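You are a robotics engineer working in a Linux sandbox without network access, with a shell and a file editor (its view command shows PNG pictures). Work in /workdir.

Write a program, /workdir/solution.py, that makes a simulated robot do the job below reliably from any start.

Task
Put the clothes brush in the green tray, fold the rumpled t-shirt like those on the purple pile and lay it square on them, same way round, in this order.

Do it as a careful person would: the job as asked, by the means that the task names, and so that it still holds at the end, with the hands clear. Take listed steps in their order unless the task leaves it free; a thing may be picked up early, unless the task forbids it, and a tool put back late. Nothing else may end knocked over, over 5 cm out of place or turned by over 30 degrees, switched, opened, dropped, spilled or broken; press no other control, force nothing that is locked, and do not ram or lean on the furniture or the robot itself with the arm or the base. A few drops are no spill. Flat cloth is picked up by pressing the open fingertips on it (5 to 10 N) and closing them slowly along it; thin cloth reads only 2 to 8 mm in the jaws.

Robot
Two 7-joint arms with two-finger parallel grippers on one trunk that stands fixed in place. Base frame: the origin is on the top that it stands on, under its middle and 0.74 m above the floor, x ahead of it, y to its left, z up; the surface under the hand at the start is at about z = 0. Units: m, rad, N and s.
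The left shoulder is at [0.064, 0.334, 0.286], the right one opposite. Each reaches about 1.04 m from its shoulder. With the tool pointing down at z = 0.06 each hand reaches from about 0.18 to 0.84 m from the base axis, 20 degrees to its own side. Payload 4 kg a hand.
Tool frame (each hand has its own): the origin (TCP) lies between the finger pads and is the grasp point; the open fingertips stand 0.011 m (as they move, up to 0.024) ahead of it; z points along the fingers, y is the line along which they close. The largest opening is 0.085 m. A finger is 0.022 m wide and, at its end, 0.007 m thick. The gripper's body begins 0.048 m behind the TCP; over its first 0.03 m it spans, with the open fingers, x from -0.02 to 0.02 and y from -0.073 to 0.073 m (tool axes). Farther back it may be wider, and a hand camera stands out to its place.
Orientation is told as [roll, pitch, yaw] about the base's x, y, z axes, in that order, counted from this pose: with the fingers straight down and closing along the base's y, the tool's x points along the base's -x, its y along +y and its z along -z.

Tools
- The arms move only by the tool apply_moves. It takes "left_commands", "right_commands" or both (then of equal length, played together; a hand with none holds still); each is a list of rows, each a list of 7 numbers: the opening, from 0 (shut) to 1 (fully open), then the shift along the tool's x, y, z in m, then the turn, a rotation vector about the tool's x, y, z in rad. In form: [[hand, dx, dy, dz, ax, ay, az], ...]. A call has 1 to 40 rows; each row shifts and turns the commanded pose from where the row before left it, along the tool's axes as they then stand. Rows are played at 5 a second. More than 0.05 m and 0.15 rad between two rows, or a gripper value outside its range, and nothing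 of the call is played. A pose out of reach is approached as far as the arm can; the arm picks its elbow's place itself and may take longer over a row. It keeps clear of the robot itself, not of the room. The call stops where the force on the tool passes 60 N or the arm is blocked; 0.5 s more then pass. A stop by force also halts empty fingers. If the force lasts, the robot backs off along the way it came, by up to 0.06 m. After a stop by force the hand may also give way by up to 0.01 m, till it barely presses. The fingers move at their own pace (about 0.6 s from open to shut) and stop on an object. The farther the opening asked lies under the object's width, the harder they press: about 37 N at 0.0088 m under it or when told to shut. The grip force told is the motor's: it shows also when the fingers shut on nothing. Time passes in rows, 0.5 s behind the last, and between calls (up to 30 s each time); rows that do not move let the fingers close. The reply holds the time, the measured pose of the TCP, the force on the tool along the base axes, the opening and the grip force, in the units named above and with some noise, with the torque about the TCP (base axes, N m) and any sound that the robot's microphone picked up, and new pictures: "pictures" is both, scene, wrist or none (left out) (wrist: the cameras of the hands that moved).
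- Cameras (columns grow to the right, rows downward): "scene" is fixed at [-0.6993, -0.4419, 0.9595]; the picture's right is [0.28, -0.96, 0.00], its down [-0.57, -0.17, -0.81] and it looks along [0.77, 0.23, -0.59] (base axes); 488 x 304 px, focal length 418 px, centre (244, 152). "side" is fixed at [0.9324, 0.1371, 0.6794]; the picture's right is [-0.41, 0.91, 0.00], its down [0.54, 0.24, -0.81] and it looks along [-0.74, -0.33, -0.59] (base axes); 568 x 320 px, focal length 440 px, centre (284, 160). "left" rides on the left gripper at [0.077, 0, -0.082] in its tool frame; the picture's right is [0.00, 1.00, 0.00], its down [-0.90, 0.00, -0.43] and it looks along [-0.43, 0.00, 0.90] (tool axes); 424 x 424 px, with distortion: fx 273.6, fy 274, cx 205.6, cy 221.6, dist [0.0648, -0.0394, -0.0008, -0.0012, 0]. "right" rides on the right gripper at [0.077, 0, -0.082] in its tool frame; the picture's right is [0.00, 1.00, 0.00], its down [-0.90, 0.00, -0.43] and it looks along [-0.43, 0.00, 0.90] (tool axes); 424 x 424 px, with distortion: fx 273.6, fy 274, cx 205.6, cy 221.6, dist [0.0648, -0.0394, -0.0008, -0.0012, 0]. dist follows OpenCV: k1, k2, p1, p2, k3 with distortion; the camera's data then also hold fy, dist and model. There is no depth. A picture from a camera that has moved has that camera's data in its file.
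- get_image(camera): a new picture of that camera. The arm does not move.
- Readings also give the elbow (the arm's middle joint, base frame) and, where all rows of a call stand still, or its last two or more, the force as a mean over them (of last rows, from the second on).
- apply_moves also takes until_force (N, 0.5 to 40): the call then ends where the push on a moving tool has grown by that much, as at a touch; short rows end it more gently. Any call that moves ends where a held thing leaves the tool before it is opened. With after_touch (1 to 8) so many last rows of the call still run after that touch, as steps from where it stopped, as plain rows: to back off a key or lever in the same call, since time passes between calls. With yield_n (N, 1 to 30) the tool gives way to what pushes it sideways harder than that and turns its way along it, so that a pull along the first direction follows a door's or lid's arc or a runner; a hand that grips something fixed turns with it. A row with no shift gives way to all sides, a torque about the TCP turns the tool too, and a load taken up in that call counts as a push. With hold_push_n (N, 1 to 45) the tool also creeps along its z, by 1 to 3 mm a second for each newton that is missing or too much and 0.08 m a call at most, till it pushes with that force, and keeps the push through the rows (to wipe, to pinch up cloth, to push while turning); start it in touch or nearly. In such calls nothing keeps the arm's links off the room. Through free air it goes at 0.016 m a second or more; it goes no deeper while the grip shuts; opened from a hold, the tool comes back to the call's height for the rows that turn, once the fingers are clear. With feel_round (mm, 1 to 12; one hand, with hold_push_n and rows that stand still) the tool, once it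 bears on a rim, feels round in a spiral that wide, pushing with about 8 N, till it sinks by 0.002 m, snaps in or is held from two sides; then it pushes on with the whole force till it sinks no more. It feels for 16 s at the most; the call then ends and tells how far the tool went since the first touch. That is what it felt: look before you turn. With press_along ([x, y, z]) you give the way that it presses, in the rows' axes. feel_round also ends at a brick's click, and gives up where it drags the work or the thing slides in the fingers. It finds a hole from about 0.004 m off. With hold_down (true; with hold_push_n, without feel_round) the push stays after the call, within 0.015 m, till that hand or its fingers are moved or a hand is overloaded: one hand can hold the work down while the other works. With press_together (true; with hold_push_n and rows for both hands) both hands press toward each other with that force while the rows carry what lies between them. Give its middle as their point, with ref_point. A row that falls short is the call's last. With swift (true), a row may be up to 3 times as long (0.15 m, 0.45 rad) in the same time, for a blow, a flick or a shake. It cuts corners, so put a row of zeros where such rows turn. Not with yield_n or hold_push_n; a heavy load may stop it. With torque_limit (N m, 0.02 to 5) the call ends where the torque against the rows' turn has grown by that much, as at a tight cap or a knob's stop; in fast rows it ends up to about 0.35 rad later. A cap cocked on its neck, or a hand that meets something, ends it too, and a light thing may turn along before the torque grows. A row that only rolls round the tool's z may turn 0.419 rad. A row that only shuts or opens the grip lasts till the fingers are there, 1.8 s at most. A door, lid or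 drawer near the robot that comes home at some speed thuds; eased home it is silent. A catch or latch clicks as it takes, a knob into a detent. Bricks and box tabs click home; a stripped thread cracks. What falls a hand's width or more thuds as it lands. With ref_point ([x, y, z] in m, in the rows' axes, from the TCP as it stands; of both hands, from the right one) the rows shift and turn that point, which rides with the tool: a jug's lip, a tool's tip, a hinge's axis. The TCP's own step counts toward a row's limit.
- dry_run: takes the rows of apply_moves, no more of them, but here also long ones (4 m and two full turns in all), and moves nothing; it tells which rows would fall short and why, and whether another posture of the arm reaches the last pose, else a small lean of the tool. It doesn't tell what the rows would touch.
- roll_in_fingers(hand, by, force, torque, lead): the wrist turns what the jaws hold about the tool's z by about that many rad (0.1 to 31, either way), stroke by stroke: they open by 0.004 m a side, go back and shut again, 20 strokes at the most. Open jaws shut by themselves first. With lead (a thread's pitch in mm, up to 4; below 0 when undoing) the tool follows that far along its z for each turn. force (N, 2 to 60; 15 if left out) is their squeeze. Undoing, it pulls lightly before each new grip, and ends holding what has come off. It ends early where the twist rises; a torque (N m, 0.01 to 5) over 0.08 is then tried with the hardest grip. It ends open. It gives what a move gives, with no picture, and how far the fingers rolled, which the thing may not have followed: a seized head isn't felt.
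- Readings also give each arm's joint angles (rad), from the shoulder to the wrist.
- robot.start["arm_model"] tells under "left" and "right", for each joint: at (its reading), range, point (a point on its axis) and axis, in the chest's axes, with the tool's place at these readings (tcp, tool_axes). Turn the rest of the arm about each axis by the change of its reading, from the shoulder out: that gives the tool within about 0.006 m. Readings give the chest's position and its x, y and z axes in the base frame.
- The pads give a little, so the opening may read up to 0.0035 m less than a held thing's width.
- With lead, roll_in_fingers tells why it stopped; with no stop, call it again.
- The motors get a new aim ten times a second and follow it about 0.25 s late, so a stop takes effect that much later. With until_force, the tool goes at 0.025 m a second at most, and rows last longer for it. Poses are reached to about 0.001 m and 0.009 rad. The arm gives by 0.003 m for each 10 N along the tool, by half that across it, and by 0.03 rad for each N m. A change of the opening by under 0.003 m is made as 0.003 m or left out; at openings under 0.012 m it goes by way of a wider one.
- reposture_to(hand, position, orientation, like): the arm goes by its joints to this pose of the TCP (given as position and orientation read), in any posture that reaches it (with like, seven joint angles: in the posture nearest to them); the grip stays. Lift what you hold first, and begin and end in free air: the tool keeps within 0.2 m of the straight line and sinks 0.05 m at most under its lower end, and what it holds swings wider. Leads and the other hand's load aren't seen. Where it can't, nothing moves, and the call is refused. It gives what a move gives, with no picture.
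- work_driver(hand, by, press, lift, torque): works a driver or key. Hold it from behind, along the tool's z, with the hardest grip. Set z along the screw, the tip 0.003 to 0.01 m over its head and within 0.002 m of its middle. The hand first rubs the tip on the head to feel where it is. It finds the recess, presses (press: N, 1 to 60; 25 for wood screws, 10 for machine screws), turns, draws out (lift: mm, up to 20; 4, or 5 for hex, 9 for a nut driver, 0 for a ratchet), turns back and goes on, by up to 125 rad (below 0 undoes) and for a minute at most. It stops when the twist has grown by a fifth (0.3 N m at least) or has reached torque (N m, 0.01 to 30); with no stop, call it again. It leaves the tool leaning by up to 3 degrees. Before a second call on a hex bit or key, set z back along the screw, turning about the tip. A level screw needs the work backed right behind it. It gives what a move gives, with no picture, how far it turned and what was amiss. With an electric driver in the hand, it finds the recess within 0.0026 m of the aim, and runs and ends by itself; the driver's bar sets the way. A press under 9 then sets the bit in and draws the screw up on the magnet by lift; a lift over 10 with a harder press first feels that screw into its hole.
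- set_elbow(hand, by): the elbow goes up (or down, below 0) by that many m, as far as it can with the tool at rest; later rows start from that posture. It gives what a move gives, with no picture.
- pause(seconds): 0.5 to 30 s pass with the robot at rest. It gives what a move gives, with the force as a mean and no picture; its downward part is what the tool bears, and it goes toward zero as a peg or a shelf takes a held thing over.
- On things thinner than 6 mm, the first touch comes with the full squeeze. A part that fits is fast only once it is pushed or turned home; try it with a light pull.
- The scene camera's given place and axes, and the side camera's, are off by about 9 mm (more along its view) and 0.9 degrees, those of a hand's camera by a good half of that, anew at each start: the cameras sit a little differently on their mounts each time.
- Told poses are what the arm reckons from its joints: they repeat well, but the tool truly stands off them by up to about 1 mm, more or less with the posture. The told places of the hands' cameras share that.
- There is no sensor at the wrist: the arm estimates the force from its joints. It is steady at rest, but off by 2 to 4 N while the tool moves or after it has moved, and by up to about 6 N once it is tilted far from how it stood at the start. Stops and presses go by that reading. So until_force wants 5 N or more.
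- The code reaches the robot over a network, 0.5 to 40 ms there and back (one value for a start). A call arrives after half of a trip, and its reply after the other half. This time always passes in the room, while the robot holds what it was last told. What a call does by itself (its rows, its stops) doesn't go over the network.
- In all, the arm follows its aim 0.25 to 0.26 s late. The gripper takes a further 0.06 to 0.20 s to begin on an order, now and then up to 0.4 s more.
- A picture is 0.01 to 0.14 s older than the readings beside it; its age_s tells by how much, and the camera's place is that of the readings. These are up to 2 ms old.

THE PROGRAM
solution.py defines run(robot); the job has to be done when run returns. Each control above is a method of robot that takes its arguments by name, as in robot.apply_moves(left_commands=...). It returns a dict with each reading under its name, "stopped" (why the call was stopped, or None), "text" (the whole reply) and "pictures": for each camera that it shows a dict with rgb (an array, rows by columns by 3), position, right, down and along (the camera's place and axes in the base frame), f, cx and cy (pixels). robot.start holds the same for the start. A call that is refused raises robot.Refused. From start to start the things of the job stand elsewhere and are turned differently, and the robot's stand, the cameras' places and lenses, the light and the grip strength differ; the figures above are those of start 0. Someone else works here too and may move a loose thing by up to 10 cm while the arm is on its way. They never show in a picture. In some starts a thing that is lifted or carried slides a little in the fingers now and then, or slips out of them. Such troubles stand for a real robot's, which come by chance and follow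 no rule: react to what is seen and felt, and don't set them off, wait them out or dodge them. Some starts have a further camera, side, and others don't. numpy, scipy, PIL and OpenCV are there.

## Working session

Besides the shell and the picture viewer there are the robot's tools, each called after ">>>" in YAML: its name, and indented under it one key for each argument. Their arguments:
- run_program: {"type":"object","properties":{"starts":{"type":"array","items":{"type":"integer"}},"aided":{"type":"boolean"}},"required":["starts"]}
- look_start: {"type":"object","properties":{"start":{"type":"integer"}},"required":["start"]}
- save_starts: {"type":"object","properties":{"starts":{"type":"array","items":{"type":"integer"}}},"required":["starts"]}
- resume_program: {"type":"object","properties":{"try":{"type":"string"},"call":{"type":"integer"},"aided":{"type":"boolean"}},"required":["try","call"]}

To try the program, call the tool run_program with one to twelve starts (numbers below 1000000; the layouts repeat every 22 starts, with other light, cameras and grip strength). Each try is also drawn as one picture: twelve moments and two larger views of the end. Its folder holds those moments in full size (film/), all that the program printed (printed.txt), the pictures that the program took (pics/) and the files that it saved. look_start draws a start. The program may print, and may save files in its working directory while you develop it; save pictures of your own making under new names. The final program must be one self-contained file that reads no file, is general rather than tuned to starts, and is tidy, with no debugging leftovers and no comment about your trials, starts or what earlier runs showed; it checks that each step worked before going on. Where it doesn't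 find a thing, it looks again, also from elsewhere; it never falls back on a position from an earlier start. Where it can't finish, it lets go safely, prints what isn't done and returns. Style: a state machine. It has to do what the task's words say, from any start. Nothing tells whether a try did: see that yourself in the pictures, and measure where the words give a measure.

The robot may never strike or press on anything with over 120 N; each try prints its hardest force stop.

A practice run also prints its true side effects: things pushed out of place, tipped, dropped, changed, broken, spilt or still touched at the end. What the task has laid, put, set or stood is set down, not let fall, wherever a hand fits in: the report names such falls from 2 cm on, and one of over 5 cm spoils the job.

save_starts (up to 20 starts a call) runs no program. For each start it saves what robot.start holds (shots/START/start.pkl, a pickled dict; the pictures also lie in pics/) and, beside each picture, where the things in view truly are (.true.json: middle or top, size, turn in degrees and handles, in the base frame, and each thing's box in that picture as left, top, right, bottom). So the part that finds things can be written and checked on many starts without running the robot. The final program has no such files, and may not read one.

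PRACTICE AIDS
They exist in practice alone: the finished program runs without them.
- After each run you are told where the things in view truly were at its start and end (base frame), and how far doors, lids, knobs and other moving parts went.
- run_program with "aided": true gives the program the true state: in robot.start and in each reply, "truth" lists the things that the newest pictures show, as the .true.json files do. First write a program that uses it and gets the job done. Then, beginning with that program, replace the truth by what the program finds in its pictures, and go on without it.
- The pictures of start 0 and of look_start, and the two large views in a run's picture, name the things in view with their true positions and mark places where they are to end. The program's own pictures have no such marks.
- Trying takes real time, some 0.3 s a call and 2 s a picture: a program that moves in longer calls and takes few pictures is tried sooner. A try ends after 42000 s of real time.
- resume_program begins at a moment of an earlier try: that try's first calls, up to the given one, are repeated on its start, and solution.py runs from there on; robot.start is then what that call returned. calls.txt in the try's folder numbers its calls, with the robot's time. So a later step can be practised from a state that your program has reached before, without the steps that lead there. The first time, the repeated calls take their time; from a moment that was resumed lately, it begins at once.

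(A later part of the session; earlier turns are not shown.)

```bash
cd /workdir && cat dev/src/30_sight.py
```

```text
# ----------------------------------------------------------------------------- seeing

UNSEEN, TABLE, FLOOR, PURPLE, GREEN, WOOD, ELSE = range(7)
WOODEN = (WOOD, FLOOR)  # pale wood has the colour of the floor
PILE_HEIGHT, TRAY_HEIGHT, BRUSH_HEIGHT, FURNITURE_HEIGHT = 0.062, 0.025, 0.034, 0.13
PILE_LENGTH, PILE_WIDTH, TRAY_LENGTH, TRAY_WIDTH = 0.229, 0.189, 0.212, 0.132
# A folded shirt from above, collar towards +x.
PILE_OUTLINE = np.array([-0.114 - 0.094j, 0.094 - 0.094j, 0.114 - 0.052j, 0.1, 0.114 + 0.052j, 0.094 + 0.094j,
                         -0.114 + 0.094j])
FREE_ROWS = 250  # the fingers cover the hand cameras' pictures below this row


def colours(rgb):
    """Warmth, greenness and brightness; the first two do not depend on the exposure."""
    red, green, blue = np.moveaxis(cv2.GaussianBlur(np.float32(rgb), (0, 0), 1.0) + 4, -1, 0)
    return np.log(red / blue), np.log(green * green / (red * blue)), (red + green + blue) / 3


def table_colour(pictures):
    """Warmth and greenness of the table, the least warm of the large bright surfaces."""
    warmth, greenness, brightness = np.concatenate([colours(p["rgb"][:FREE_ROWS]) for p in pictures], 1)
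    bright = (brightness > 0.6 * np.percentile(brightness, 90)) & (np.abs(greenness) < 0.4) & (warmth > -0.3)
    table = bright & (np.abs(warmth - np.percentile(warmth[bright], 10)) < 0.08)
    return np.median(warmth[table]), np.median(greenness[table])


class View:
    """A hand camera's picture, with each pixel sorted by what it shows."""

    def __init__(self, picture, robot_balls, finger_width, white, squint=0j):
        self.picture, self.position = picture, np.asarray(picture["position"])
        axes = np.array([picture["right"], picture["down"], picture["along"]])
        self.axes = Rotation.from_rotvec([squint.imag, squint.real, 0]).as_matrix().T @ axes
        warmth, greenness, brightness = colours(picture["rgb"])
        warmth, greenness = warmth - white[0], greenness - white[1]
        neutral = (np.abs(warmth) < 0.2) & (np.abs(greenness) < 0.2)
        self.light = brightness / (np.percentile(brightness[neutral], 90) if neutral.any() else 128)
        self.labels = np.select(
            [neutral & (self.light > 0.35),
             (greenness < -0.55) & (np.abs(warmth) < 0.45),
             greenness > 0.7,
             (warmth > 0.25) & (warmth < 0.76) & (np.abs(greenness - 0.1) < 0.2) & (self.light > 0.25),
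             (warmth > 0.7) & (greenness > -0.1) & (self.light > 0.35)],
            [TABLE, PURPLE, GREEN, FLOOR, WOOD], ELSE).astype(np.uint8)
        self.hide_robot(robot_balls, finger_width)

    def hide_robot(self, balls, finger_width):
        self.labels[-14:] = UNSEEN
        if finger_width > 0.08:
            self.labels[FREE_ROWS:, :118] = self.labels[FREE_ROWS:, 292:] = UNSEEN
        else:
            self.labels[FREE_ROWS - 10:] = UNSEEN
        for first, second in zip(balls[:-1], balls[1:]):
            for ball in np.linspace(first, second, 4) if np.linalg.norm(first - second) < 0.13 else [first]:
                offset = self.axes @ (ball[:3] - self.position)
                if offset[2] > 0.08 and np.hypot(*offset[:2]) < 1.3 * offset[2]:
                    radius = self.picture["f"] * (ball[3] + 0.008) * np.linalg.norm(offset) / offset[2] ** 2
                    cv2.circle(self.labels, [int(v) for v in self.pixels(ball[:3])], int(radius), UNSEEN, -1)

    def pixels(self, positions):
        offset = (positions - self.position) @ self.axes.T
        x, y = np.clip(np.moveaxis(offset[..., :2] / np.maximum(offset[..., 2:], 1e-3), -1, 0), -1.3, 1.3)
        k1, k2, p1, p2, k3 = self.picture.get("dist", np.zeros(5))
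        r2 = x * x + y * y
        gain = 1 + r2 * (k1 + r2 * (k2 + r2 * k3))
        x, y = x * gain + 2 * p1 * x * y + p2 * (r2 + 2 * x * x), y * gain + p1 * (r2 + 2 * y * y) + 2 * p2 * x * y
        return (np.float32(x * self.picture["f"] + self.picture["cx"]),
                np.float32(y * self.picture.get("fy", self.picture["f"]) + self.picture["cy"]))

    def from_above(self, height=0.0, image=None):
        """The labels (or another image of the picture's size) on the grid, at this height."""
        blend = cv2.INTER_NEAREST if image is None else cv2.INTER_LINEAR
        return cv2.remap(self.labels if image is None else image, *self.pixels(xyz(GRID, height)), blend)

    def shadow(self, box, height):
        """The cells that a box of this height covers or hides."""
        eye = flat(self.position)
        top = eye + (box.corners(0.012) - eye) * self.position[2] / (self.position[2] - height)
        return drawn(hull(np.append(box.corners(0.012), top)))


def merged(views, height=0.0):
    """Labels on the grid, each from the first view that sees the cell."""
    labels = np.zeros(GRID.shape, np.uint8)
    for view in views:
        labels = np.where(labels == UNSEEN, view.from_above(height), labels)
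    return labels


def solid(mask, gap=0.014):
    """A mask with its print, holes and specks removed."""
    return opened(ndimage.binary_fill_holes(closed(ndimage.binary_opening(mask), gap)), 0.004)


def squint_between(first, second):
    """A camera's error of aim, from two views straight down from one point with different yaw."""
    common = (np.abs(GRID - flat(first.position)) < 0.36)
    images = []
    for view in (first, second):
        common &= outside(view.from_above() == UNSEEN) > 0.04
        light = np.log(view.light)
        images.append(view.from_above(image=light - cv2.GaussianBlur(light, (0, 0), 8)))
    try:
        match, warp = cv2.findTransformECC(images[1], images[0], np.eye(2, 3, dtype=np.float32),
                                           cv2.MOTION_TRANSLATION, (3, 60, 1e-5), np.uint8(common), 5)
    except cv2.error:
        return 0j
    shift = CELL * complex(warp[1, 2], warp[0, 2])
    squint = shift / (first.position[2] * (flat(second.axes[0]) - flat(first.axes[0])))
    return squint if match > 0.6 and abs(squint) < 0.035 else 0j


def camera_pose(point, height, yaw, pitch=0.0):
    """The tool's pose that puts its camera there, looking down with the picture's top towards `yaw`."""
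    axes = tool_axes(yaw, (CAMERA_PITCH + pitch) * np.exp(1j * np.asarray(yaw)))
    return xyz(point, height) - axes @ CAMERA_IN_TOOL, axes


class Eyes:
    """Takes the hand cameras to where they see what is asked for."""

    def __init__(self, robot, arms):
        self.robot, self.arms = robot, arms
        self.white, self.squint = {}, dict.fromkeys(HANDS, 0j)

    def shoot(self, hand):
        balls = np.vstack([body(hand, self.arms.joints(hand))[:9], body(OTHER[hand], self.arms.joints(OTHER[hand])),
                           MAST_BALLS])
        return self.robot.get_image(camera=hand)["pictures"][hand], balls, self.arms.width(hand)

    def view(self, hand):
        return View(*self.shoot(hand), self.white[hand], self.squint[hand])

    def survey(self, distance=0.3):
        """Views all round both arms. The first two also tell each camera's colours and aim."""
        shots = {hand: [] for hand in HANDS}
        for swings, yaw in (((0.2, 0.2), 0.55), ((0.2, 0.2), -0.55), ((1.1, -0.4), 0), ((1.1, -1.1), 0),
                            ((-0.4, 1.1), 0), ((-1.1, 1.1), 0)):
            goals = {}
            for hand, swing, side in zip(HANDS, swings, (1, -1)):
                goals[hand] = camera_pose(BASE[hand] + distance * np.exp(1j * side * swing), 0.64,
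                                          side * (swing + yaw))
            self.arms.travel(goals)
            for hand in HANDS:
                shots[hand].append(self.shoot(hand))
        for hand in HANDS:
            self.white[hand] = table_colour([shot[0] for shot in shots[hand]])
            self.squint[hand] = squint_between(*[View(*shot, self.white[hand]) for shot in shots[hand][:2]])
        return [View(*shot, self.white[hand], self.squint[hand]) for hand in HANDS for shot in shots[hand]]

    def look(self, points, height=0.66, unlike=()):
        """One view that shows as many of the points as can be, from elsewhere than the views `unlike`."""
        points = np.atleast_1d(points)
        points = points[::len(points) // 80 + 1]
        distance, swing, yaw, pitch = (values.ravel() for values in np.meshgrid(
            np.arange(0.18, 0.8, 0.05), np.arange(-1.5, 1.55, 0.15), [-0.5, 0, 0.5], [-0.15, 0, 0.2]))
        options = []
        for hand in HANDS:
            eye = BASE[hand] + distance * np.exp(1j * swing)
            positions, axes = camera_pose(eye, height, swing + yaw, pitch)
            joints, strain = posture(hand, positions, axes)
            rays = (xyz(points, 0) - xyz(eye, height)[:, None]) @ axes @ turn_about(1, -CAMERA_PITCH)
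            up, side = rays[..., 0] / rays[..., 2], np.abs(rays[..., 1] / rays[..., 2])
            missed = np.minimum(ramp(up, 0.55, 0.8) + ramp(up, 0.08, -0.1) + ramp(side, 0.5, 0.74), 1).mean(1)
            behind = np.minimum(ramp(off_segment(BASE[OTHER[hand]], eye[:, None], points), 0.12, 0.05), 1).mean(1)
            cost = 6 * (missed + behind) + 2 * strain + np.abs(points.mean() - eye) / height
            for view in unlike:
                cost += 3 * (np.abs(flat(view.position) - eye) < 0.12)
            balls = body(hand, joints, Arms.ELBOW_SLACK)
            room = np.minimum(self.arms.site.gap(balls),
                              gap_between(balls, body(OTHER[hand], posture(OTHER[hand], *parked(OTHER[hand]))[0])))
            best = np.argmin(cost + 99 * (room < 0.04))
            options.append((cost[best] + 4 * self.arms.holds(hand), hand, positions[best], axes[best]))
        _, hand, position, axes = min(options, key=lambda option: option[0])
        self.arms.travel({hand: (position, axes)})
        return self.view(hand)


def fit_outline(outline, mask, unseen, near, search, along=0j):
    """Where, near a point, the points of an outline lie best on a mask's edge: centre, direction and misfit.

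    If `along` is given, the direction is roughly that.
    """
    distance, seen = outside(mask), outside(unseen) > 0.012

    def misfit(params):
        place, turn = params[:, :1] + 1j * params[:, 1:2], np.exp(1j * params[:, 2:])
        edge, inner = (place + turn * outline * scale for scale in (1, 0.6))
        return (np.where(at(seen, edge), np.minimum(np.abs(between_cells(distance, edge)), 0.014), 0.012).mean(1)
                + 0.03 * (at(seen, inner) & ~at(mask, inner)).mean(1)
                + 0.004 * abs(along) * ramp(np.abs(np.angle(turn[:, 0] * np.conj(along))), 0.6, 1.2))

    guesses = np.random.default_rng(0).uniform(-1, 1, (3000, 3)) * [search, search, np.pi] + [near.real, near.imag, 0]
    (x, y, angle), cost = minimise(misfit, guesses, [0.012, 0.012, 0.12], keep=8)
    return complex(x, y), np.exp(1j * angle), cost


def find_tray(views, within):
    """The green tray's rim, or None."""
    labels = merged(views, TRAY_HEIGHT - 0.004)
    rim = Box(0j, 1, TRAY_LENGTH, TRAY_WIDTH)
    for patch in patches(solid(labels == GREEN, 0.03) & within, 0.015):
        centre, along, misfit = fit_outline(spaced(rim.corners(), 48), patch, labels == UNSEEN, GRID[patch].mean(), 0.03)
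        if misfit < 0.006:
            return replace(rim, centre=centre, along=along)
    return None


def find_brush(views, within, height):
    """The brush's wooden back, taken to be at this height; or None."""
    labels = merged(views, height)
    for patch in patches(opened(closed(np.isin(labels, WOODEN), 0.004), 0.004) & within, 0.0015):
        box = Box.around(patch)
        if 0.115 < box.length < 0.19 and box.width < 0.075 and np.mean(labels[patch] == WOOD) > 0.15:
            return box
    return None


def print_on(pile, labels):
    """The middle of the print that shows on the pile, or None."""
    emblem = pile.mask(-0.018) & np.isin(labels, (TABLE, ELSE))
    return GRID[emblem].mean() if area(emblem) > 3e-4 else None


def find_pile(views, near, search=0.12):
    """The pile near a point, with `along` towards its collar, and how ill the outline fits."""
    top, foot = merged(views, PILE_HEIGHT - 0.006), merged(views, 0.01)
    gap = 0.025 if area((top == WOOD) & (np.abs(GRID - near) < 0.12)) > 0.002 else 0.008
    purple = solid(np.isin(top, (PURPLE, WOOD)), gap) & solid(np.isin(foot, (PURPLE, WOOD, UNSEEN)), gap)
    outline = spaced(PILE_OUTLINE, 48)
    centre, along, misfit = fit_outline(outline, purple, top == UNSEEN, near, search)
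    emblem = print_on(Box(centre, along, PILE_WIDTH, PILE_WIDTH), top)
    if emblem is not None and abs(centre - emblem) > 0.012:
        centre, along, misfit = fit_outline(outline, purple, top == UNSEEN, centre, 0.03, unit(centre - emblem))
    return Box(centre, along, PILE_LENGTH, PILE_WIDTH), misfit


def pick_out_pile(views, within):
    """Of the purple things in view, the one that is squared up or has the brush on it; or None."""
    top, options = merged(views, PILE_HEIGHT), [(0.01, None)]
    for patch in patches(opened(solid(np.isin(top, (PURPLE, WOOD)) & within), 0.03), 0.02):
        if area(patch & (top == PURPLE)) > 0.012:
            near = GRID[patch].mean()
            pile, misfit = find_pile(sorted(views, key=lambda view: abs(flat(view.position) - near)), near, 0.2)
            options.append((misfit - 0.006 * (area(pile.mask() & (top == WOOD)) > 0.002), pile))
    return min(options, key=lambda option: option[0])[1]


class Site:
    """The table top and what stands on it."""

    def __init__(self):
        self.surface = np.zeros(GRID.shape, bool)
        self.obstacles = [(np.zeros(GRID.shape), FURNITURE_HEIGHT)]
        self.pile = self.tray = self.room = self.ease = None

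    def chart(self, views):
        """Find the table top, and the furniture on and around it."""
        labels = np.array([view.from_above() for view in views])
        seen = (labels != UNSEEN).sum(0)

        def mostly(*kinds):
            return np.isin(labels, kinds).sum(0) > 0.5 * seen

        things = solid(np.isin(labels, (PURPLE, GREEN)).sum(0) > 0.25 * seen, 0.035)
        robot = np.min([np.abs(GRID - point) for point in (0, *BASE.values())], 0) < 0.1
        tops = patches(opened(closed(mostly(TABLE) | things | robot, 0.015), 0.03), 0.2)
        bare = opened(mostly(TABLE), 0.015) & (tops[0] if tops else False)
        if area(bare) < 0.1:
            raise Setback("the table was not found")
        extent = drawn(hull(GRID[bare]))
        self.surface = tops[0] & extent
        furniture = opened(~self.surface & ~(mostly(FLOOR, TABLE) & ~extent), 0.008)
        self.obstacles = [(outside(furniture), FURNITURE_HEIGHT)]

    def within(self, margin=0.03):
        return outside(self.surface) < margin

    def arrange(self, pile, tray):
        """Note where the pile and the tray stand, and so where cloth may lie and hands may work."""
        self.pile, self.tray = pile, tray
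        furniture, off_pile, off_tray = self.obstacles[0][0], outside(pile.mask(0.006)), outside(tray.mask())
        self.obstacles[1:] = [(off_pile, PILE_HEIGHT), (off_tray, BRUSH_HEIGHT + 0.004)]
        edge = -outside(self.surface)
        self.room = np.min([edge + 0.015, furniture, off_pile, off_tray,
                            *(np.abs(GRID - point) - 0.055 for point in (0, *BASE.values()))], 0)
        cramped = (ramp(furniture, 0.11, 0.06) + ramp(off_pile, 0.06, 0.025) + ramp(off_tray, 0.05, 0.02)
                   + ramp(edge, 0.045, 0.015))
        self.ease = {}
        for hand, base in BASE.items():
            reach = np.abs(GRID - base)
            self.ease[hand] = np.minimum(9, cramped + ramp(reach, 0.66, 0.85) + ramp(reach, 0.28, 0.16)
                                         + ramp(off_segment(0, base, GRID), 0.18, 0.115)
                                         + ramp(off_segment(BASE[OTHER[hand]], base, GRID), 0.2, 0.13))

    def gap(self, balls):
        """The least room between an arm and the site, the mast or its own fixed column."""
        own = gap_between(balls[..., -len(HAND_BALLS):, :], balls[..., :4, :]) - 0.04
        balls = balls[..., 4:, :]
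        cells, heights = cell(flat(balls)), balls[..., 2]
        gaps = np.min([np.hypot(np.maximum(distance[cells], 0), np.maximum(heights - height, 0))
                       for distance, height in self.obstacles], 0) - balls[..., 3]
        gaps[..., -FINGER_BALLS:] += 0.005
        table = (heights - balls[..., 3])[..., :-FINGER_BALLS]
        return np.min([gaps.min(-1), table.min(-1), gap_between(balls, MAST_BALLS) - 0.01, own], 0)
```

```bash
cd /workdir && cat dev/src/40_shirt.py
```

```text
# ----------------------------------------------------------------------------- the shirt

# The spread shirt in its own plane: x across, y from the hem to the collar.
HEM, ARMPIT, CUFF, SLEEVE, NECK, THROAT = 0.152, 0.152 + 0.24j, 0.195 + 0.227j, 0.245 + 0.305j, 0.052 + 0.42j, 0.403j
HALF_OUTLINE = np.array([HEM, ARMPIT, CUFF, SLEEVE, NECK])
OUTLINE = np.concatenate([HALF_OUTLINE, [THROAT], -np.conj(HALF_OUTLINE[::-1])])
OFF_SHIRT = outside(drawn(OUTLINE))
MIDDLE = 0.22j
EMBLEM = Box(0.285j, 1j, 0.08, 0.125)
# Where the shirt is taken hold of: a point of its outline, and the way in from there.
HOLDS = {"hem": (HEM, unit(-1 + 1j)), "sleeve": (SLEEVE, unit(-1 - 0.22j)),
         "shoulder": (0.13 + 0.3735j, unit(-0.51 - 0.86j))}
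INSET, EDGE_INSET = 0.023, 0.019  # of a pinch, from a corner and from an edge


def sided(own, side):
    return own if side > 0 else -np.conj(own)


def hold_point(name, side):
    point, inward = HOLDS[name]
    return sided(point + INSET * inward, side)


@dataclass
class Lie:
    """How the shirt lies: placed at `origin`, turned by `turn`, and flat but for one crease.

    What would be to the right of the line through `crease` along `ridge` is folded over to its left.
    The fields may be arrays, to try many lies at once.
    """
    origin: complex
    turn: complex
    crease: complex = -9j
    ridge: complex = 1

    def spread(self, own):
        return self.origin + self.turn * own

    def own(self, point):
        return (point - self.origin) / self.turn

    def depth(self, point):
        return cross(self.ridge, point - self.crease)

    def across(self, point):
        return mirror(point, self.crease, self.ridge)

    def place(self, own):
        point = self.spread(own)
        return np.where(self.depth(point) < 0, self.across(point), point)

    def layers(self, point):
        """The signed distances of a point from the unfolded part and from the flap."""
        return at(OFF_SHIRT, self.own(point)), at(OFF_SHIRT, self.own(self.across(point)))

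    def off(self, point):
        return np.maximum(np.minimum(*self.layers(point)), -self.depth(point))


def fit_lie(mask, creased, near=None):
    """The lie that best explains a silhouette (among those `near` a given one), and its misfit in metres."""
    distance, contour = outside(mask), border(mask)
    edge, outline, middle = spaced(contour, 64), spaced(OUTLINE, 56), GRID[mask].mean()
    rng = np.random.default_rng(0)

    def lies(params):
        x, y, angle, offset, slant = np.moveaxis(params[..., None], -2, 0)
        turn, ridge = np.exp(1j * angle), np.exp(1j * slant)
        return Lie(x + 1j * y - turn * MIDDLE, turn, middle - 1j * ridge * offset, ridge)

    def misfit(params):
        lie = lies(params)
        return (np.clip(at(distance, lie.place(outline)), 0, 0.04).mean(1)
                + np.minimum(np.abs(lie.off(edge)), 0.04).mean(1))

    creases = [(9.0, 0.0)]
    if creased:
        ring = flat(cv2.approxPolyDP(np.float32(xyz(hull(contour), 0)[:, :2]), 0.01, True)[:, 0])
        sides = np.roll(ring, -1) - ring
        creases = [(cross(unit(sides[k]), middle - ring[k]), np.angle(sides[k]))
                   for k in np.argsort(-np.abs(sides))[:7] if abs(sides[k]) > 0.07]
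    centre, angle, scatter = middle, 0.0, [0.12, 0.12, np.pi, 0, 0]
    if near:
        creases = [(near.depth(middle), np.angle(near.ridge))]
        centre, angle, scatter = near.spread(MIDDLE), np.angle(near.turn), [0.04, 0.04, 0.2, 0.03, 0.15]
    fits = [minimise(misfit, rng.uniform(-1, 1, (4000, 5)) * scatter + [centre.real, centre.imag, angle, *crease],
                     [0.02, 0.02, 0.12, 0.006, 0.03]) for crease in creases]
    params, cost = min(fits, key=lambda fit: fit[1])
    return Lie(*(complex(value[0]) for value in vars(lies(params)).values())), cost


@dataclass
class Grip:
    """A place to pinch, and the direction for the jaws to close in."""
    point: complex
    closing: complex


class Cloth:
    """The shirt as seen from above: its silhouette, and what shows of its print."""

    def __init__(self, mask, emblem=None):
        self.mask, self.emblem, self.points = mask, emblem, GRID[mask]
        self.middle = self.points.mean()

    @staticmethod
    def extreme(points, outward):
        reach = dot(outward, points)
        return points[reach > reach.max() - 0.005].mean() + 0.003 * outward

    def edge(self, near, outward, breadth=FINGER_WIDTH):
        """Where a line through a point leaves the cloth."""
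        offsets = (self.points - near) / outward
        offsets = offsets[(np.abs(offsets.real) < 0.06) & (np.abs(offsets.imag) < breadth / 2)]
        if not len(offsets):
            raise Setback("an edge of the shirt was not found")
        return near + outward * (offsets.real.max() + CELL / 2)

    def tip_grip(self, tip, inset=0.014):
        inward = unit(self.points[np.abs(self.points - tip) < 0.05].mean() - tip)
        return Grip(tip + inset * inward, 1j * inward)

    def tips(self):
        """The corners that stick out."""
        found = []
        for outward in np.exp(1j * np.arange(0, 2 * np.pi, 0.13)):
            tip = self.extreme(self.points, outward)
            bulk = np.mean(at(self.mask, tip + 0.04 * np.exp(1j * np.arange(0, 2 * np.pi, 0.1))))
            found.append((bulk, tip))
        tips = []
        for bulk, tip in sorted(found, key=lambda entry: entry[0]):
            if (bulk < 0.42 or len(tips) < 2) and at(self.mask, self.tip_grip(tip, 0.012).point) \
                    and all(abs(tip - other) > 0.05 for other in tips):
                tips.append(tip)
        return tips

    def hold_grip(self, lie, hold, partner):
        """The grip on a named part, or None if the part is missing or shares its place with another."""
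        own, inward = (sided(value, hold[1]) for value in HOLDS[hold[0]])
        point = complex(lie.place(own))
        outward, closing = (unit(point - complex(lie.place(own + 0.005 * way)))
                            for way in (inward, 1j * unit(hold_point(*partner) - hold_point(*hold))))
        near = self.points[np.abs(self.points - point) < 0.05]
        if len(near) < 30:
            return None
        if lie.depth(point) < 0.05:
            tip = self.extreme(near, lie.ridge * np.sign(dot(lie.ridge, point - self.middle)))
            return self.tip_grip(tip, 0.02) if abs(tip - point) < 0.042 and hold[0] != "shoulder" else None
        if max(lie.layers(point - INSET * outward)) < 0.02:
            return None
        if hold[0] == "shoulder":
            near = near[np.abs(cross(outward, near - point)) < 0.012]
        tip = self.extreme(near, outward) if len(near) else np.inf
        return Grip(tip - INSET * outward, closing) if abs(tip - point) < 0.035 else None

    def sleeve_tip(self, lie, side):
        own = lie.own(self.points)
        return self.extreme(self.points[np.abs(own.imag - SLEEVE.imag) < 0.06], side * lie.turn)

    def side_grips(self, lie, side, hem_shift, sleeve_shift):
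        """The points to take for folding one side over: by the hem, and on the sleeve."""
        outward, up = side * lie.turn, 1j * lie.turn
        hem = self.edge(self.edge(lie.spread(side * 0.11 + 0.02j), -up) + 0.02 * (up + outward) + hem_shift * up,
                        outward)
        sleeve = self.edge(self.sleeve_tip(lie, side) - 0.006 * up, outward, 0.012)
        return [hem - EDGE_INSET * outward, sleeve - (INSET + sleeve_shift) * outward]

    def end_grips(self, box):
        """The two corners of a folded shirt that are farthest from the collar."""
        offsets = (self.points - box.centre) / box.along
        across = offsets.imag[offsets.real < 0.06 - box.length / 2]
        return [self.edge(box.centre + box.along * (0.03 - box.length / 2 + 1j * place), -box.along)
                + EDGE_INSET * box.along for place in (across.max() - 0.017, across.min() + 0.017)]

    def squared(self, along):
        """A folded shirt's box, with its axis near `along`, and how far its edges stray from straight lines."""
        for _ in range(3):
            offsets = (self.points - self.middle) / along
            start, end = np.quantile(offsets.real, [0.002, 0.998])
            places = np.linspace(start + 0.02, end - 0.035, 12)
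            slices = [offsets.imag[np.abs(offsets.real - place) < 0.008] for place in places]
            right, left = np.array([(across.min(), across.max()) for across in slices]).T
            slope, shift = np.polyfit(places, (left + right) / 2, 1)
            box = Box(self.middle + along * ((start + end) / 2 * (1 + 1j * slope) + 1j * shift),
                      along * unit(1 + 1j * slope), end - start + CELL / 2, np.max(left - right))
            along = box.along
        return box, max(np.ptp(edge - np.polyval(np.polyfit(places, edge, 1), places)) for edge in (left, right))

    def flat_lie(self, lie):
        """The lie fitted to the body alone, if that is flat and the sleeves are out; else None."""
        trunk = spaced(OUTLINE, 100)
        trunk = trunk[np.abs(trunk.real) < HEM + 0.001]
        centre, turn, _ = fit_outline(trunk - MIDDLE, self.mask, self.mask & False, lie.spread(MIDDLE), 0.02, lie.turn)
        lie = Lie(centre - turn * MIDDLE, turn)
        off, across = lie.off(GRID), np.abs(lie.own(GRID).real)
        missing = (outside(self.mask) > 0.004) & (off < -0.01) & (across < 0.125)
        sleeves = min(abs(lie.own(self.sleeve_tip(lie, side)).real) for side in (1, -1))
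        return lie if area(missing) < 2e-4 and area(self.mask & (off > 0.025)) < 3e-4 and sleeves > 0.185 else None

    def face(self, lie):
        """1 if the unfolded part lies with its print up, -1 if down, 0 if that can't be told."""
        printed = GRID[self.emblem]
        near_emblem = EMBLEM.mask(0.025)
        up, down = (at(near_emblem, lie.own(points)).sum() * CELL ** 2 for points in (printed, lie.across(printed)))
        if max(up, down) > 4e-4:
            return 1 if up > down else -1
        own = GRID[EMBLEM.mask()]
        bare = np.maximum(*lie.layers(lie.place(own))) > 0.015
        if bare.mean() < 0.3:
            return 0
        return -1 if np.median(lie.depth(lie.spread(own[bare]))) > 0 else 1
```

```bash
cd /workdir && cat dev/src/45_paths.py dev/src/48_brush.py
```

```text
# ----------------------------------------------------------------------------- paths for pinching and carrying

TIP = 0.021  # the nearly shut fingertips stand so far ahead of the TCP
PINCH_OPENING = 0.04
ON_CLOTH, HOVER = 0.002, 0.11  # heights of the fingertips
UNFIT = 50.0
# The twists, and the tilts (splay + i pitch), from which the poses of a path are chosen.
NEAT_POSES = np.array([0, np.pi]), np.add.outer(np.arange(-8, 9) * 0.13, 1j * np.arange(-4, 5) * 0.2).ravel()
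LOOSE_POSES = np.arange(20) * np.pi / 10, np.concatenate(
    [[0]] + [size * np.exp(2j * np.pi * np.arange(count) / count) for size, count in ((0.2, 6), (0.42, 8), (0.66, 8))])


@dataclass
class Plan:
    """Each hand's positions and axes: above its pinch, at it, and so on to the release and clear of it."""
    cost: float = UNFIT
    paths: dict = None
    heading: complex = 0j  # the way that the cloth goes at the end
    lands: np.ndarray = None  # points where it will lie

    def part(self, rows):
        return {hand: (positions[rows], axes[rows]) for hand, (positions, axes) in self.paths.items()}

    def widened(self, by):
        """The same plan with the hands so much farther apart."""
        shift = xyz(unit(flat(self.paths["left"][0] - self.paths["right"][0])) * by / 2, 0)
        return replace(self, paths={hand: (positions + SIDE[hand] * shift, axes)
                                    for hand, (positions, axes) in self.paths.items()})


def cheapest(plans):
    return min([Plan(), *plans], key=lambda plan: plan.cost)


class Ways:
    """The poses that a hand may have at each row of a track, and the best path through them.

    A row has the fingertips' x, y and z, and the angle along which the jaws should close. The tool may
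    twist about the vertical, splay about the line of closing, and pitch about the pinched ridge.
    In `neat` work it only pitches, as the other two turns would wring the cloth.
    """

    def __init__(self, site, hand, track, neat):
        twist, tilt = (values.ravel() for values in np.meshgrid(*(NEAT_POSES if neat else LOOSE_POSES)))
        yaw = track[:, 3:] + np.pi / 2 + twist
        tilt = tilt + (not neat) * easy_lean(hand, flat(track), track[:, 2] + TIP)[:, None] / np.exp(1j * yaw)
        skewed = np.abs(tilt[1].imag) > 0.15
        tilt[1] = tilt[1].real  # both fingertips have to meet the table
        splay = tilt.real
        self.axes = turn_about(2, yaw) @ turn_about(0, tilt.imag) @ tool_axes(0.0, splay + 0j)
        self.positions = track[:, None, :3] - TIP / 2 * self.axes[..., 2]
        self.positions[..., 2] += (TIP * np.cos(splay) + FINGER_WIDTH * np.abs(np.sin(splay))) / 2
        self.positions[[0, -1]] -= xyz(HOVER * flat(self.axes[[0, -1], ..., 2]), 0)  # it comes and goes lengthwise
        joints, strain = posture(hand, self.positions, self.axes)
        self.balls = np.float32(body(hand, joints, Arms.ELBOW_SLACK))
        gap = site.gap(self.balls)
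        weight = np.full((len(track), 1), 1.5 / len(track))
        weight[[1, -2]] = [[1], [0.5]]
        self.cost = (weight * (np.sin(twist) ** 2 + 0.7 * strain + 0.5 * np.abs(tilt) ** 2)
                     + 0.3 * ramp(gap, 0.02, 0.003) + UNFIT * ((strain > 1.3) | (gap < 0)))
        self.cost[1] += 1.5 * splay[1] ** 2 + UNFIT * (np.abs(splay[1]) > 0.95) + neat * UNFIT * skewed
        joints = np.float32(joints)
        squares = (joints ** 2).sum(-1)
        moves = squares[:-1, :, None] + squares[1:, None] - 2 * joints[:-1] @ joints[1:].transpose(0, 2, 1)
        wringing = (np.abs(np.angle(np.exp(1j * (twist[:, None] - twist))))
                    + (1 if neat else 0.2) * np.abs(splay[:-1, :, None] - splay[1:, None]))
        wringing[[0, -1]] *= 0.1
        self.moves = np.float32(0.25 * moves + UNFIT * (moves > 3) + (20 if neat else 0.8) * wringing)
        self.choose(0 * self.cost)

    def choose(self, extra):
        """Find the cheapest path, with these further costs of the poses."""
        total, came = self.cost[0] + extra[0], []
        for moves, cost in zip(self.moves, (self.cost + extra)[1:]):
            totals = np.float32(total[:, None]) + moves
            came.append(totals.argmin(0))
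            total = totals.min(0) + cost
        picks = [total.argmin()]
        for origins in came[::-1]:
            picks.insert(0, origins[picks[0]])
        self.picks = np.arange(len(picks)), np.array(picks)
        self.total = total.min() - extra[self.picks].sum()


def make_plan(site, tracks, neat, cost=0.0):
    """Paths along {hand: track}, from pinch to release, that keep the arms clear of everything."""
    ways = {}
    for hand, track in tracks.items():
        clear = track[[0, -1]] + [0, 0, HOVER, 0]
        ways[hand] = Ways(site, hand, np.vstack([clear[0], track, clear[1]]), neat)
        if ways[hand].total >= UNFIT:
            return Plan()

    def arm(hand):
        if hand in ways:
            return ways[hand].balls[ways[hand].picks]
        return body(hand, posture(hand, *parked(hand))[0], Arms.ELBOW_SLACK)[None]

    def nearness(gap):
        return 0.15 * ramp(gap, 0.04, 0.015) + 2 * ramp(gap, 0.018, 0.008)

    for care in (0.1, 0.4, 1.0):
        for hand, way in ways.items():
            gap = gap_between(way.balls, arm(OTHER[hand])[:, None])
            extra = nearness(gap)
            extra[[0, -1]] += 0.3 * ramp(gap[[0, -1]], 0.09, 0.03)
            way.choose(care * extra)
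    gap = gap_between(arm("left"), arm("right"))
    cost += sum(way.total for way in ways.values()) + nearness(gap).sum() + UNFIT * (gap.min() < 0.008)
    return Plan(cost, {hand: (way.positions[way.picks], way.axes[way.picks]) for hand, way in ways.items()},
                unit(sum(flat(track[-1] - track[-2]) for track in tracks.values())))


# ----------------------------------------------------------------------------- planning for the brush

def brush_poses(hand, point, height, yaw, tilt):
    """Poses for a grip on the level brush, and above it: their strain, and the arm's body."""
    axes = tool_axes(yaw, tilt * np.exp(1j * yaw))
    joints, strain = posture(hand, xyz(point, np.array([height, 0.24])), axes[..., None, :, :])
    return axes, strain.max(-1), body(hand, joints)


def plan_into_tray(site, hand, tilt):
    """The cost and the tool's axes for setting the brush down in the tray."""
    askew = np.array([0, 0, 0.2, 0.2, -0.2, -0.2])
    axes, strain, balls = brush_poses(hand, site.tray.centre, BRUSH_HEIGHT,
                                      np.angle(site.tray.along) + askew + np.pi * np.arange(6), tilt)
    cost = strain + 2 * np.abs(askew) + ramp(gap_between(balls[..., 4:, :], MAST_BALLS).min(-1), 0.05, 0.01)
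    cost += UNFIT * (strain > 1.3)
    return cost.min(), axes[cost.argmin()]


def plan_brush(site, brush, height):
    """The hand, tilt and tool axes for taking the brush, such that it can go on into the tray."""
    options = []
    for hand in HANDS:
        for tilt in np.arange(-6, 7) * 0.1:
            axes, strain, balls = brush_poses(hand, brush.centre, height,
                                              np.angle(brush.along) + np.array([0, np.pi]), tilt)
            cost = strain + tilt ** 2 + ramp(site.gap(balls[..., :-2, :]).min(-1), 0.02, 0.003) + UNFIT * (strain > 1.3)
            options.append((cost.min() + min(plan_into_tray(site, hand, tilt)[0], 20), hand, tilt, axes[cost.argmin()]))
    cost, *choice = min(options, key=lambda option: option[0])
    if cost >= UNFIT:
        raise Setback("the brush is out of reach")
    return choice
```

```bash
cd /workdir && cat dev/src/50_plans.py
```

```text
# ----------------------------------------------------------------------------- planning the folds

# The shirt lies face up. Each fold is made by pinching up its crease, so that the flap hangs, and by setting the
# crease down again with the flap beneath. The cross fold is set down on the pile.
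LAY_HEIGHT = 0.012  # of the fingertips, where they let go
SIDE_PINCHES = np.array([0.069 + 0.022j, 0.074 + 0.365j])
STRIP_WIDTH = 0.167  # the creases come to lie a little outside the pinches
CHEST, CHEST_SPAN = 0.224, 0.1  # from the collar to the cross fold, and between the two pinches on it
OVERHANG = 0.045  # the folded shirt first hangs so far over the pile's edge, and is then drawn up


def plan_side_fold(site, cloth, lie, side):
    """Fold one side under, with its sleeve."""
    up, outward = 1j * lie.turn, side * lie.turn
    hem, shoulder = lie.spread(sided(SIDE_PINCHES, side))
    hem = cloth.edge(hem, -up) + SIDE_PINCHES[0].imag * up
    inward, height, taut = through([(0, ON_CLOTH, 0), (0.155, 0.14, 0.0025), (0.004, LAY_HEIGHT, 0.0025)], [4, 4]).T
    tracks = [np.column_stack([xyz(point - inward * outward + taut * away, height), np.angle(outward) + 0 * height])
              for point, away in ((hem, -up), (shoulder, up))]
    return cheapest(make_plan(site, dict(zip(hands, tracks)), neat=True) for hands in (HANDS, HANDS[::-1]))


def chest_line(strip):
    return strip.centre + strip.along * (strip.length / 2 - CHEST)


def plan_stack(site, start, up):
    """Lift the strip by its cross fold, carry it to the pile's collar end, and draw it on to the pile."""
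    pile, hang = site.pile, CHEST - 0.02
    end = pile.centre + pile.along * (PILE_LENGTH / 2 - hang)
    top, brink, low = PILE_HEIGHT + hang + 0.03, PILE_HEIGHT + hang - OVERHANG, PILE_HEIGHT + 0.022
    keys = [(start, 0.001), (start, 0.7 * hang), (start, top), (end + (hang + 0.035) * pile.along, top),
            (end + (hang + 0.035) * pile.along, brink + 0.005), (end + (hang - 0.02) * pile.along, brink),
            (end + OVERHANG * pile.along, low + 0.006), (end, low)]
    plans = []
    for way in (1, -1):
        first, last = np.angle(way * up), np.angle(way * pile.along)
        early = np.clip(last - first, -0.55, 0.55)
        angles = [first, first + early / 2, first + early] + [last] * 5
        x, y, height, angle = through([(point.real, point.imag, z, turn) for (point, z), turn in zip(keys, angles)],
                                      [2, 2, 6, 1, 1, 3, 2]).T
        across = 0.5j * CHEST_SPAN * np.exp(1j * angle)
        plans.append(make_plan(site, {hand: np.column_stack([xyz(x + 1j * y + SIDE[hand] * across, height), angle])
                                      for hand in HANDS}, neat=True))
    return cheapest(plans)


def rehearse(site, cloth, lie):
    """The cost of the hardest step in folding and stacking a shirt that lies flat."""
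    return max(plan_stack(site, lie.spread(1j * (NECK.imag - CHEST)), 1j * lie.turn).cost,
               *(plan_side_fold(site, cloth, lie, side).cost for side in (1, -1)))


# ----------------------------------------------------------------------------- planning where to lay the shirt

DRAG = 0.07  # cloth that is laid down is pulled this much farther, to smooth it
LIFT_ROWS = 5


def crowding(left, right):
    """The cost of the arms' nearness, with the hands above these points."""
    apart = np.minimum(off_segment(left, BASE["right"], right), off_segment(right, BASE["left"], left))
    crossed = ((cross(left - BASE["left"], BASE["right"] - BASE["left"])
                * cross(left - BASE["left"], right - BASE["left"]) < 0)
               & (cross(right - BASE["right"], BASE["left"] - BASE["right"])
                  * cross(right - BASE["right"], left - BASE["right"]) < 0))
    return ramp(apart, 0.22, 0.135) + 9 * crossed


def elbowing(left, right):
    """The same for points so near each other that the tools have to lean apart."""
    middle = (left + right) / 2
    natural = unit(unit(BASE["left"] - middle) - unit(BASE["right"] - middle))
    reach = np.maximum(np.abs(left - BASE["left"]), np.abs(right - BASE["right"]))
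    return ramp(reach, 0.6, 0.76) + ramp(dot(natural, unit(left - right)), 0.25, -0.15)


def two_hands(site, left, right, nearness=crowding):
    """A rough cost of the hands working at these points of the table."""
    return at(site.ease["left"], left) + at(site.ease["right"], right) + nearness(left, right)


def any_two_hands(site, *stops, nearness=crowding):
    """The same for pairs of points in turn, whichever hand takes which."""
    return np.min([np.max([two_hands(site, *pair[::way], nearness) for pair in stops], 0) for way in (1, -1)], 0)


def aloft(hand, point):
    reach = np.abs(point - BASE[hand])
    return (ramp(reach, 0.78, 0.93) + ramp(reach, 0.24, 0.15) + ramp(off_segment(0, BASE[hand], point), 0.2, 0.12)
            + ramp(off_segment(BASE[OTHER[hand]], BASE[hand], point), 0.26, 0.16))


def folding_cost(site, spread):
    """A rough cost of folding and stacking a shirt whose own points `spread` takes to the table."""
    cost, pair, pile = 0.0, np.array([0.063, -0.063]), site.pile
    for side in (1, -1):
        taken = np.array([hold_point("hem", side), hold_point("sleeve", side)])
        cost += any_two_hands(site, spread(taken), spread(2 * side * CREASE.real - np.conj(taken)))
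    cost += any_two_hands(site, spread(pair + 0.02j), spread(pair + 0.35j), nearness=elbowing)
    at_pile = np.array([max(elbowing(*(pile.centre + pile.along * (end + 1j * way * pair))) for end in (-0.09, 0.14))
                        for way in (1, -1)])
    return cost + np.min([two_hands(site, *spread(way * pair + 0.215j), elbowing) + extra
                          for way, extra in zip((1, -1), at_pile - at_pile.min())], 0)


class Lays:
    """The places where cloth that hangs from the hands could be laid, and what they cost.

    `shape` has points of the laid cloth: x from the right hand to the left one, y behind the hands.
    """

    def __init__(self, site, hands, span, shape):
        self.site, self.span, self.shape, self.top = site, span, shape, shape.imag.max() + 0.07
        self.end, self.back, side = (values.ravel() for values in np.meshgrid(
            GRID[::4, ::4][site.room[::4, ::4] > 0.02], np.exp(1j * np.arange(40) * np.pi / 20), (1, -1)[:len(hands)]))
        self.line = self.back / (1j * side)
        self.cost = 0.6 * sum(at(site.ease[hand], self.place(SIDE[hand] * span / 2)) for hand in hands)
        self.keep(self.cost < 3)
        stops = {hand: self.place(SIDE[hand] * span / 2 + 1j * np.linspace(0, self.top + DRAG, 7)) for hand in hands}
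        self.cost += 0.6 * sum(aloft(hand, stops[hand][1:]).max(0) for hand in hands)
        if len(hands) == 2:
            self.cost += 0.6 * crowding(**stops)[[0, -1]].sum(0)
        self.keep(self.cost < 4)
        for shift, weight in ((0, 1.0), (1j * (DRAG - 0.02), 0.4)):
            cramped = np.minimum(ramp(at(site.room, self.place(shape + shift)), 0.035, 0.0), 12)
            self.cost += weight * (0.5 * cramped.max(0) + 3 * cramped.mean(0))
        self.keep(np.argsort(self.cost)[:8000])

    def keep(self, which):
        self.end, self.back, self.line, self.cost = (values[which] for values in
                                                     (self.end, self.back, self.line, self.cost))

    def place(self, points):
        """Where each lay takes these points of the shape."""
        return self.end + np.multiply.outer(np.real(points), self.line) + np.multiply.outer(np.imag(points), self.back)

    def tracks(self, k, grips, middle):
        """Lift the cloth until it hangs, carry it over, and pull it down along the table."""
        points = [grip.point for grip in grips.values()]
        centre, first_line, back = np.mean(points), points[0] - points[-1], self.back[k]
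        end, start, finish = self.end[k] + 0.015 * back, np.angle(first_line / 1j), np.angle(self.line[k] / 1j)
        keys = [(centre, ON_CLOTH, start, abs(first_line), 1), ((centre + middle) / 2, self.top, start, self.span, 0),
                (end + back * (self.top - LAY_HEIGHT + DRAG), self.top, finish, self.span, 0),
                (end + back * DRAG, LAY_HEIGHT + 0.012, finish, self.span, 0), (end, LAY_HEIGHT, finish, self.span, 0)]
        x, y, height, angle, width, twisted = through([(point.real, point.imag, *rest) for point, *rest in keys],
                                                      [LIFT_ROWS, 7, 6, 1]).T
        tracks = {}
        for hand, grip in grips.items():
            point = x + 1j * y + SIDE[hand] * 0.5j * width * np.exp(1j * angle)
            closing = angle if len(grips) == 2 else np.unwrap(np.angle(point - BASE[hand]))
            twist = np.angle((grip.closing / np.exp(1j * closing[0])) ** 2) / 2
            tracks[hand] = np.column_stack([xyz(point, height), closing + twist * (twisted if len(grips) == 2 else 1)])
        return tracks

    def plan(self, grips, middle, outlook, tries=6):
        """The best plan from these grips, counting the cost of the work to come after each lay."""
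        cost, best = self.cost + outlook, Plan()
        for hand, grip in grips.items():
            over = self.place(SIDE[hand] * self.span / 2 + 1j * (self.top + DRAG))
            cost += 0.3 * aloft(hand, np.linspace((grip.point + middle) / 2, over, 6)[1:-1]).max(0)
        for _ in range(tries):
            if not len(cost) or cost.min() + 2 > best.cost:
                break
            k = cost.argmin()
            plan = make_plan(self.site, self.tracks(k, grips, middle), False, cost[k])
            best = cheapest([best, replace(plan, lands=self.place(self.shape)[:, k])])
            cost[np.abs(self.end - self.end[k]) + 0.15 * (np.abs(self.back - self.back[k])
                                                          + np.abs(self.line - self.line[k])) < 0.12] = np.inf
        return best


def plan_draw_out(site, cloth, grips):
    """Lift the shirt by one of these (grip, cost) and lay it out as a strip."""
    strip = spaced(np.array([0, 0.08 + 0.2j, 0.06 + 0.38j, 0.52j, -0.06 + 0.38j, -0.08 + 0.2j]), 24)
    best = Plan()
    for hand in HANDS:
        lays = Lays(site, [hand], 0.0, strip)
        outlook = np.mean([any_two_hands(site, lays.place(np.array([0.02j, end]))) for end in (0.42j, 0.5j)], 0)
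        for grip, extra in sorted(grips, key=lambda entry: entry[1]):
            if at(site.ease[hand], grip.point) < 9 and extra + 1 < best.cost:
                best = cheapest([best, lays.plan({hand: grip}, cloth.middle, outlook + extra, tries=3)])
    return best


def plan_open_strip(site, cloth, ends):
    """Lift a strip by both ends, so that it unrolls, and lay it out."""
    sail = spaced(np.array([0.25, 0.2 + 0.18j, 0.08 + 0.3j, -0.08 + 0.3j, -0.2 + 0.18j, -0.25]), 30)
    lays = Lays(site, HANDS, abs(ends[0].point - ends[1].point) + 0.03, np.append(sail, 0.55 * sail + 0.05j))
    outlook = np.mean([np.minimum(*(extra + any_two_hands(site, lays.place(sided(np.array([end, 0.07 + 0.27j]), side)))
                                    for end, extra in ((0.24, 0), (-0.24, 1)))) for side in (1, -1)], 0)
    return cheapest(lays.plan(dict(zip(HANDS, grips)), cloth.middle, outlook) for grips in (ends, ends[::-1])
                    if two_hands(site, grips[0].point, grips[1].point) < 9)


# The ways to hang the shirt: the left and the right hand's hold, and the cost of folding straight afterwards.
HANGS = {((left, side), (right, side if left != right else -side)): flaw for side in (1, -1)
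         for left, right, flaw in (("hem", "sleeve", 0), ("sleeve", "hem", 0), ("hem", "hem", 0.7),
                                   ("shoulder", "shoulder", 5), ("sleeve", "sleeve", 99))}


class Spreading:
    """Looks several lays ahead, for one that leaves the shirt face down where it can be folded."""

    ONE_MORE, HOPELESS = 3.0, 25.0

    def __init__(self, site):
        self.site, self.lays, self.lies = site, {}, {}
        self.retake, self.finish, self.rehearsed, self.outlook = {}, {}, {}, {}
        for hang, flaw in HANGS.items():
            spread = self.spreader(hang)
            self.retake[hang] = np.array([two_hands(site, *spread(np.array([hold_point(*hold) for hold in other])))
                                          for other in HANGS])
            middle, across, up = spread(MIDDLE + np.array([0, 0.01, 0.01j]))
            turn = unit(up - middle) / 1j
            self.lies[hang] = Lie(middle - turn * MIDDLE, turn)
            self.finish[hang] = flaw + folding_cost(site, spread) + 99 * (dot(turn, across - middle) < 0)
            self.rehearsed[hang] = np.zeros(len(middle), bool)
        for _ in range(10):
            untried = [(value, hang, k) for hang, (value, k) in self.solve().items()
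                       if value < self.HOPELESS and self.finish[hang][k] < self.outlook[hang][k]
                       and not self.rehearsed[hang][k]]
            if not untried:
                break
            _, hang, k = min(untried)
            lie = Lie(self.lies[hang].origin[k], self.lies[hang].turn[k])
            self.can_fold(Cloth(drawn(lie.spread(OUTLINE))), lie)

    def can_fold(self, cloth, lie):
        """Rehearse the folding of a flat shirt, and bear the outcome in mind for lays like it."""
        cost = rehearse(self.site, cloth, lie)
        for hang, lies in self.lies.items():
            near = np.abs(lies.spread(MIDDLE) - lie.spread(MIDDLE)) + 0.2 * np.abs(lies.turn - lie.turn) < 0.07
            extra = 0.3 * max(cost - 3, 0) * ~self.rehearsed[hang] if cost < HARDEST_FOLD else 15
            self.finish[hang] += near * extra
            self.rehearsed[hang] |= near
        return cost < HARDEST_FOLD

    def solve(self):
        """Work out the cost of what follows each lay; return each hang's best lay, by cost and index."""
        best = dict.fromkeys(HANGS, (self.HOPELESS, None))
        for _ in range(5):
            for hang in HANGS:
                again = self.ONE_MORE + (self.retake[hang] + [[value] for value, _ in best.values()]).min(0)
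                self.outlook[hang] = np.minimum(again, 0.7 * self.finish[hang] + 0.3 * again)
                cost = np.append(self.lays[self.kind(hang)].cost + self.outlook[hang], self.HOPELESS)
                best[hang] = cost.min(), cost.argmin()
        return best

    @staticmethod
    def kind(hang):
        return hang[0][0], hang[1][0]

    def spreader(self, hang):
        """The function that takes points of the face-down shirt to where each lay of this hang puts them."""
        left, right = (hold_point(*hold) for hold in hang)

        def hanging(own):
            point = (own - (left + right) / 2) / unit(left - right)
            return point.real + 1j * np.abs(point.imag)

        if self.kind(hang) not in self.lays:
            outline = spaced(OUTLINE, 36)
            shape = hanging(np.concatenate([OUTLINE, outline, MIDDLE + 0.55 * (outline[::2] - MIDDLE)]))
            self.lays[self.kind(hang)] = Lays(self.site, HANDS, abs(left - right), shape)
        return lambda own: self.lays[self.kind(hang)].place(hanging(own))

    def plan(self, cloth, lie, recent):
        """The next hang and its plan; hangs like the `recent` ones are the less likely to help."""
        face, options, best = cloth.face(lie), [], (None, Plan())
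        self.solve()
        for hang in HANGS:
            grips = cloth.hold_grip(lie, *hang), cloth.hold_grip(lie, *hang[::-1])
            if all(grips):
                mirrored = tuple((name, -side) for name, side in hang)
                outlook = (((1 - face) * self.outlook[hang] + (1 + face) * self.outlook[mirrored]) / 2
                           + 0.8 * sum(set(self.kind(hang)) == set(self.kind(other)) for other in recent)
                           + 0.5 * two_hands(self.site, grips[0].point, grips[1].point))
                lays = self.lays[self.kind(hang)]
                options.append(((lays.cost + outlook).min(initial=UNFIT), hang, lays, grips, outlook))
        for estimate, hang, lays, grips, outlook in sorted(options, key=lambda option: option[0]):
            if estimate + 2 < best[1].cost:
                plan = lays.plan(dict(zip(HANDS, grips)), cloth.middle, outlook)
                best = (hang, plan) if plan.cost < best[1].cost else best
        return best
```

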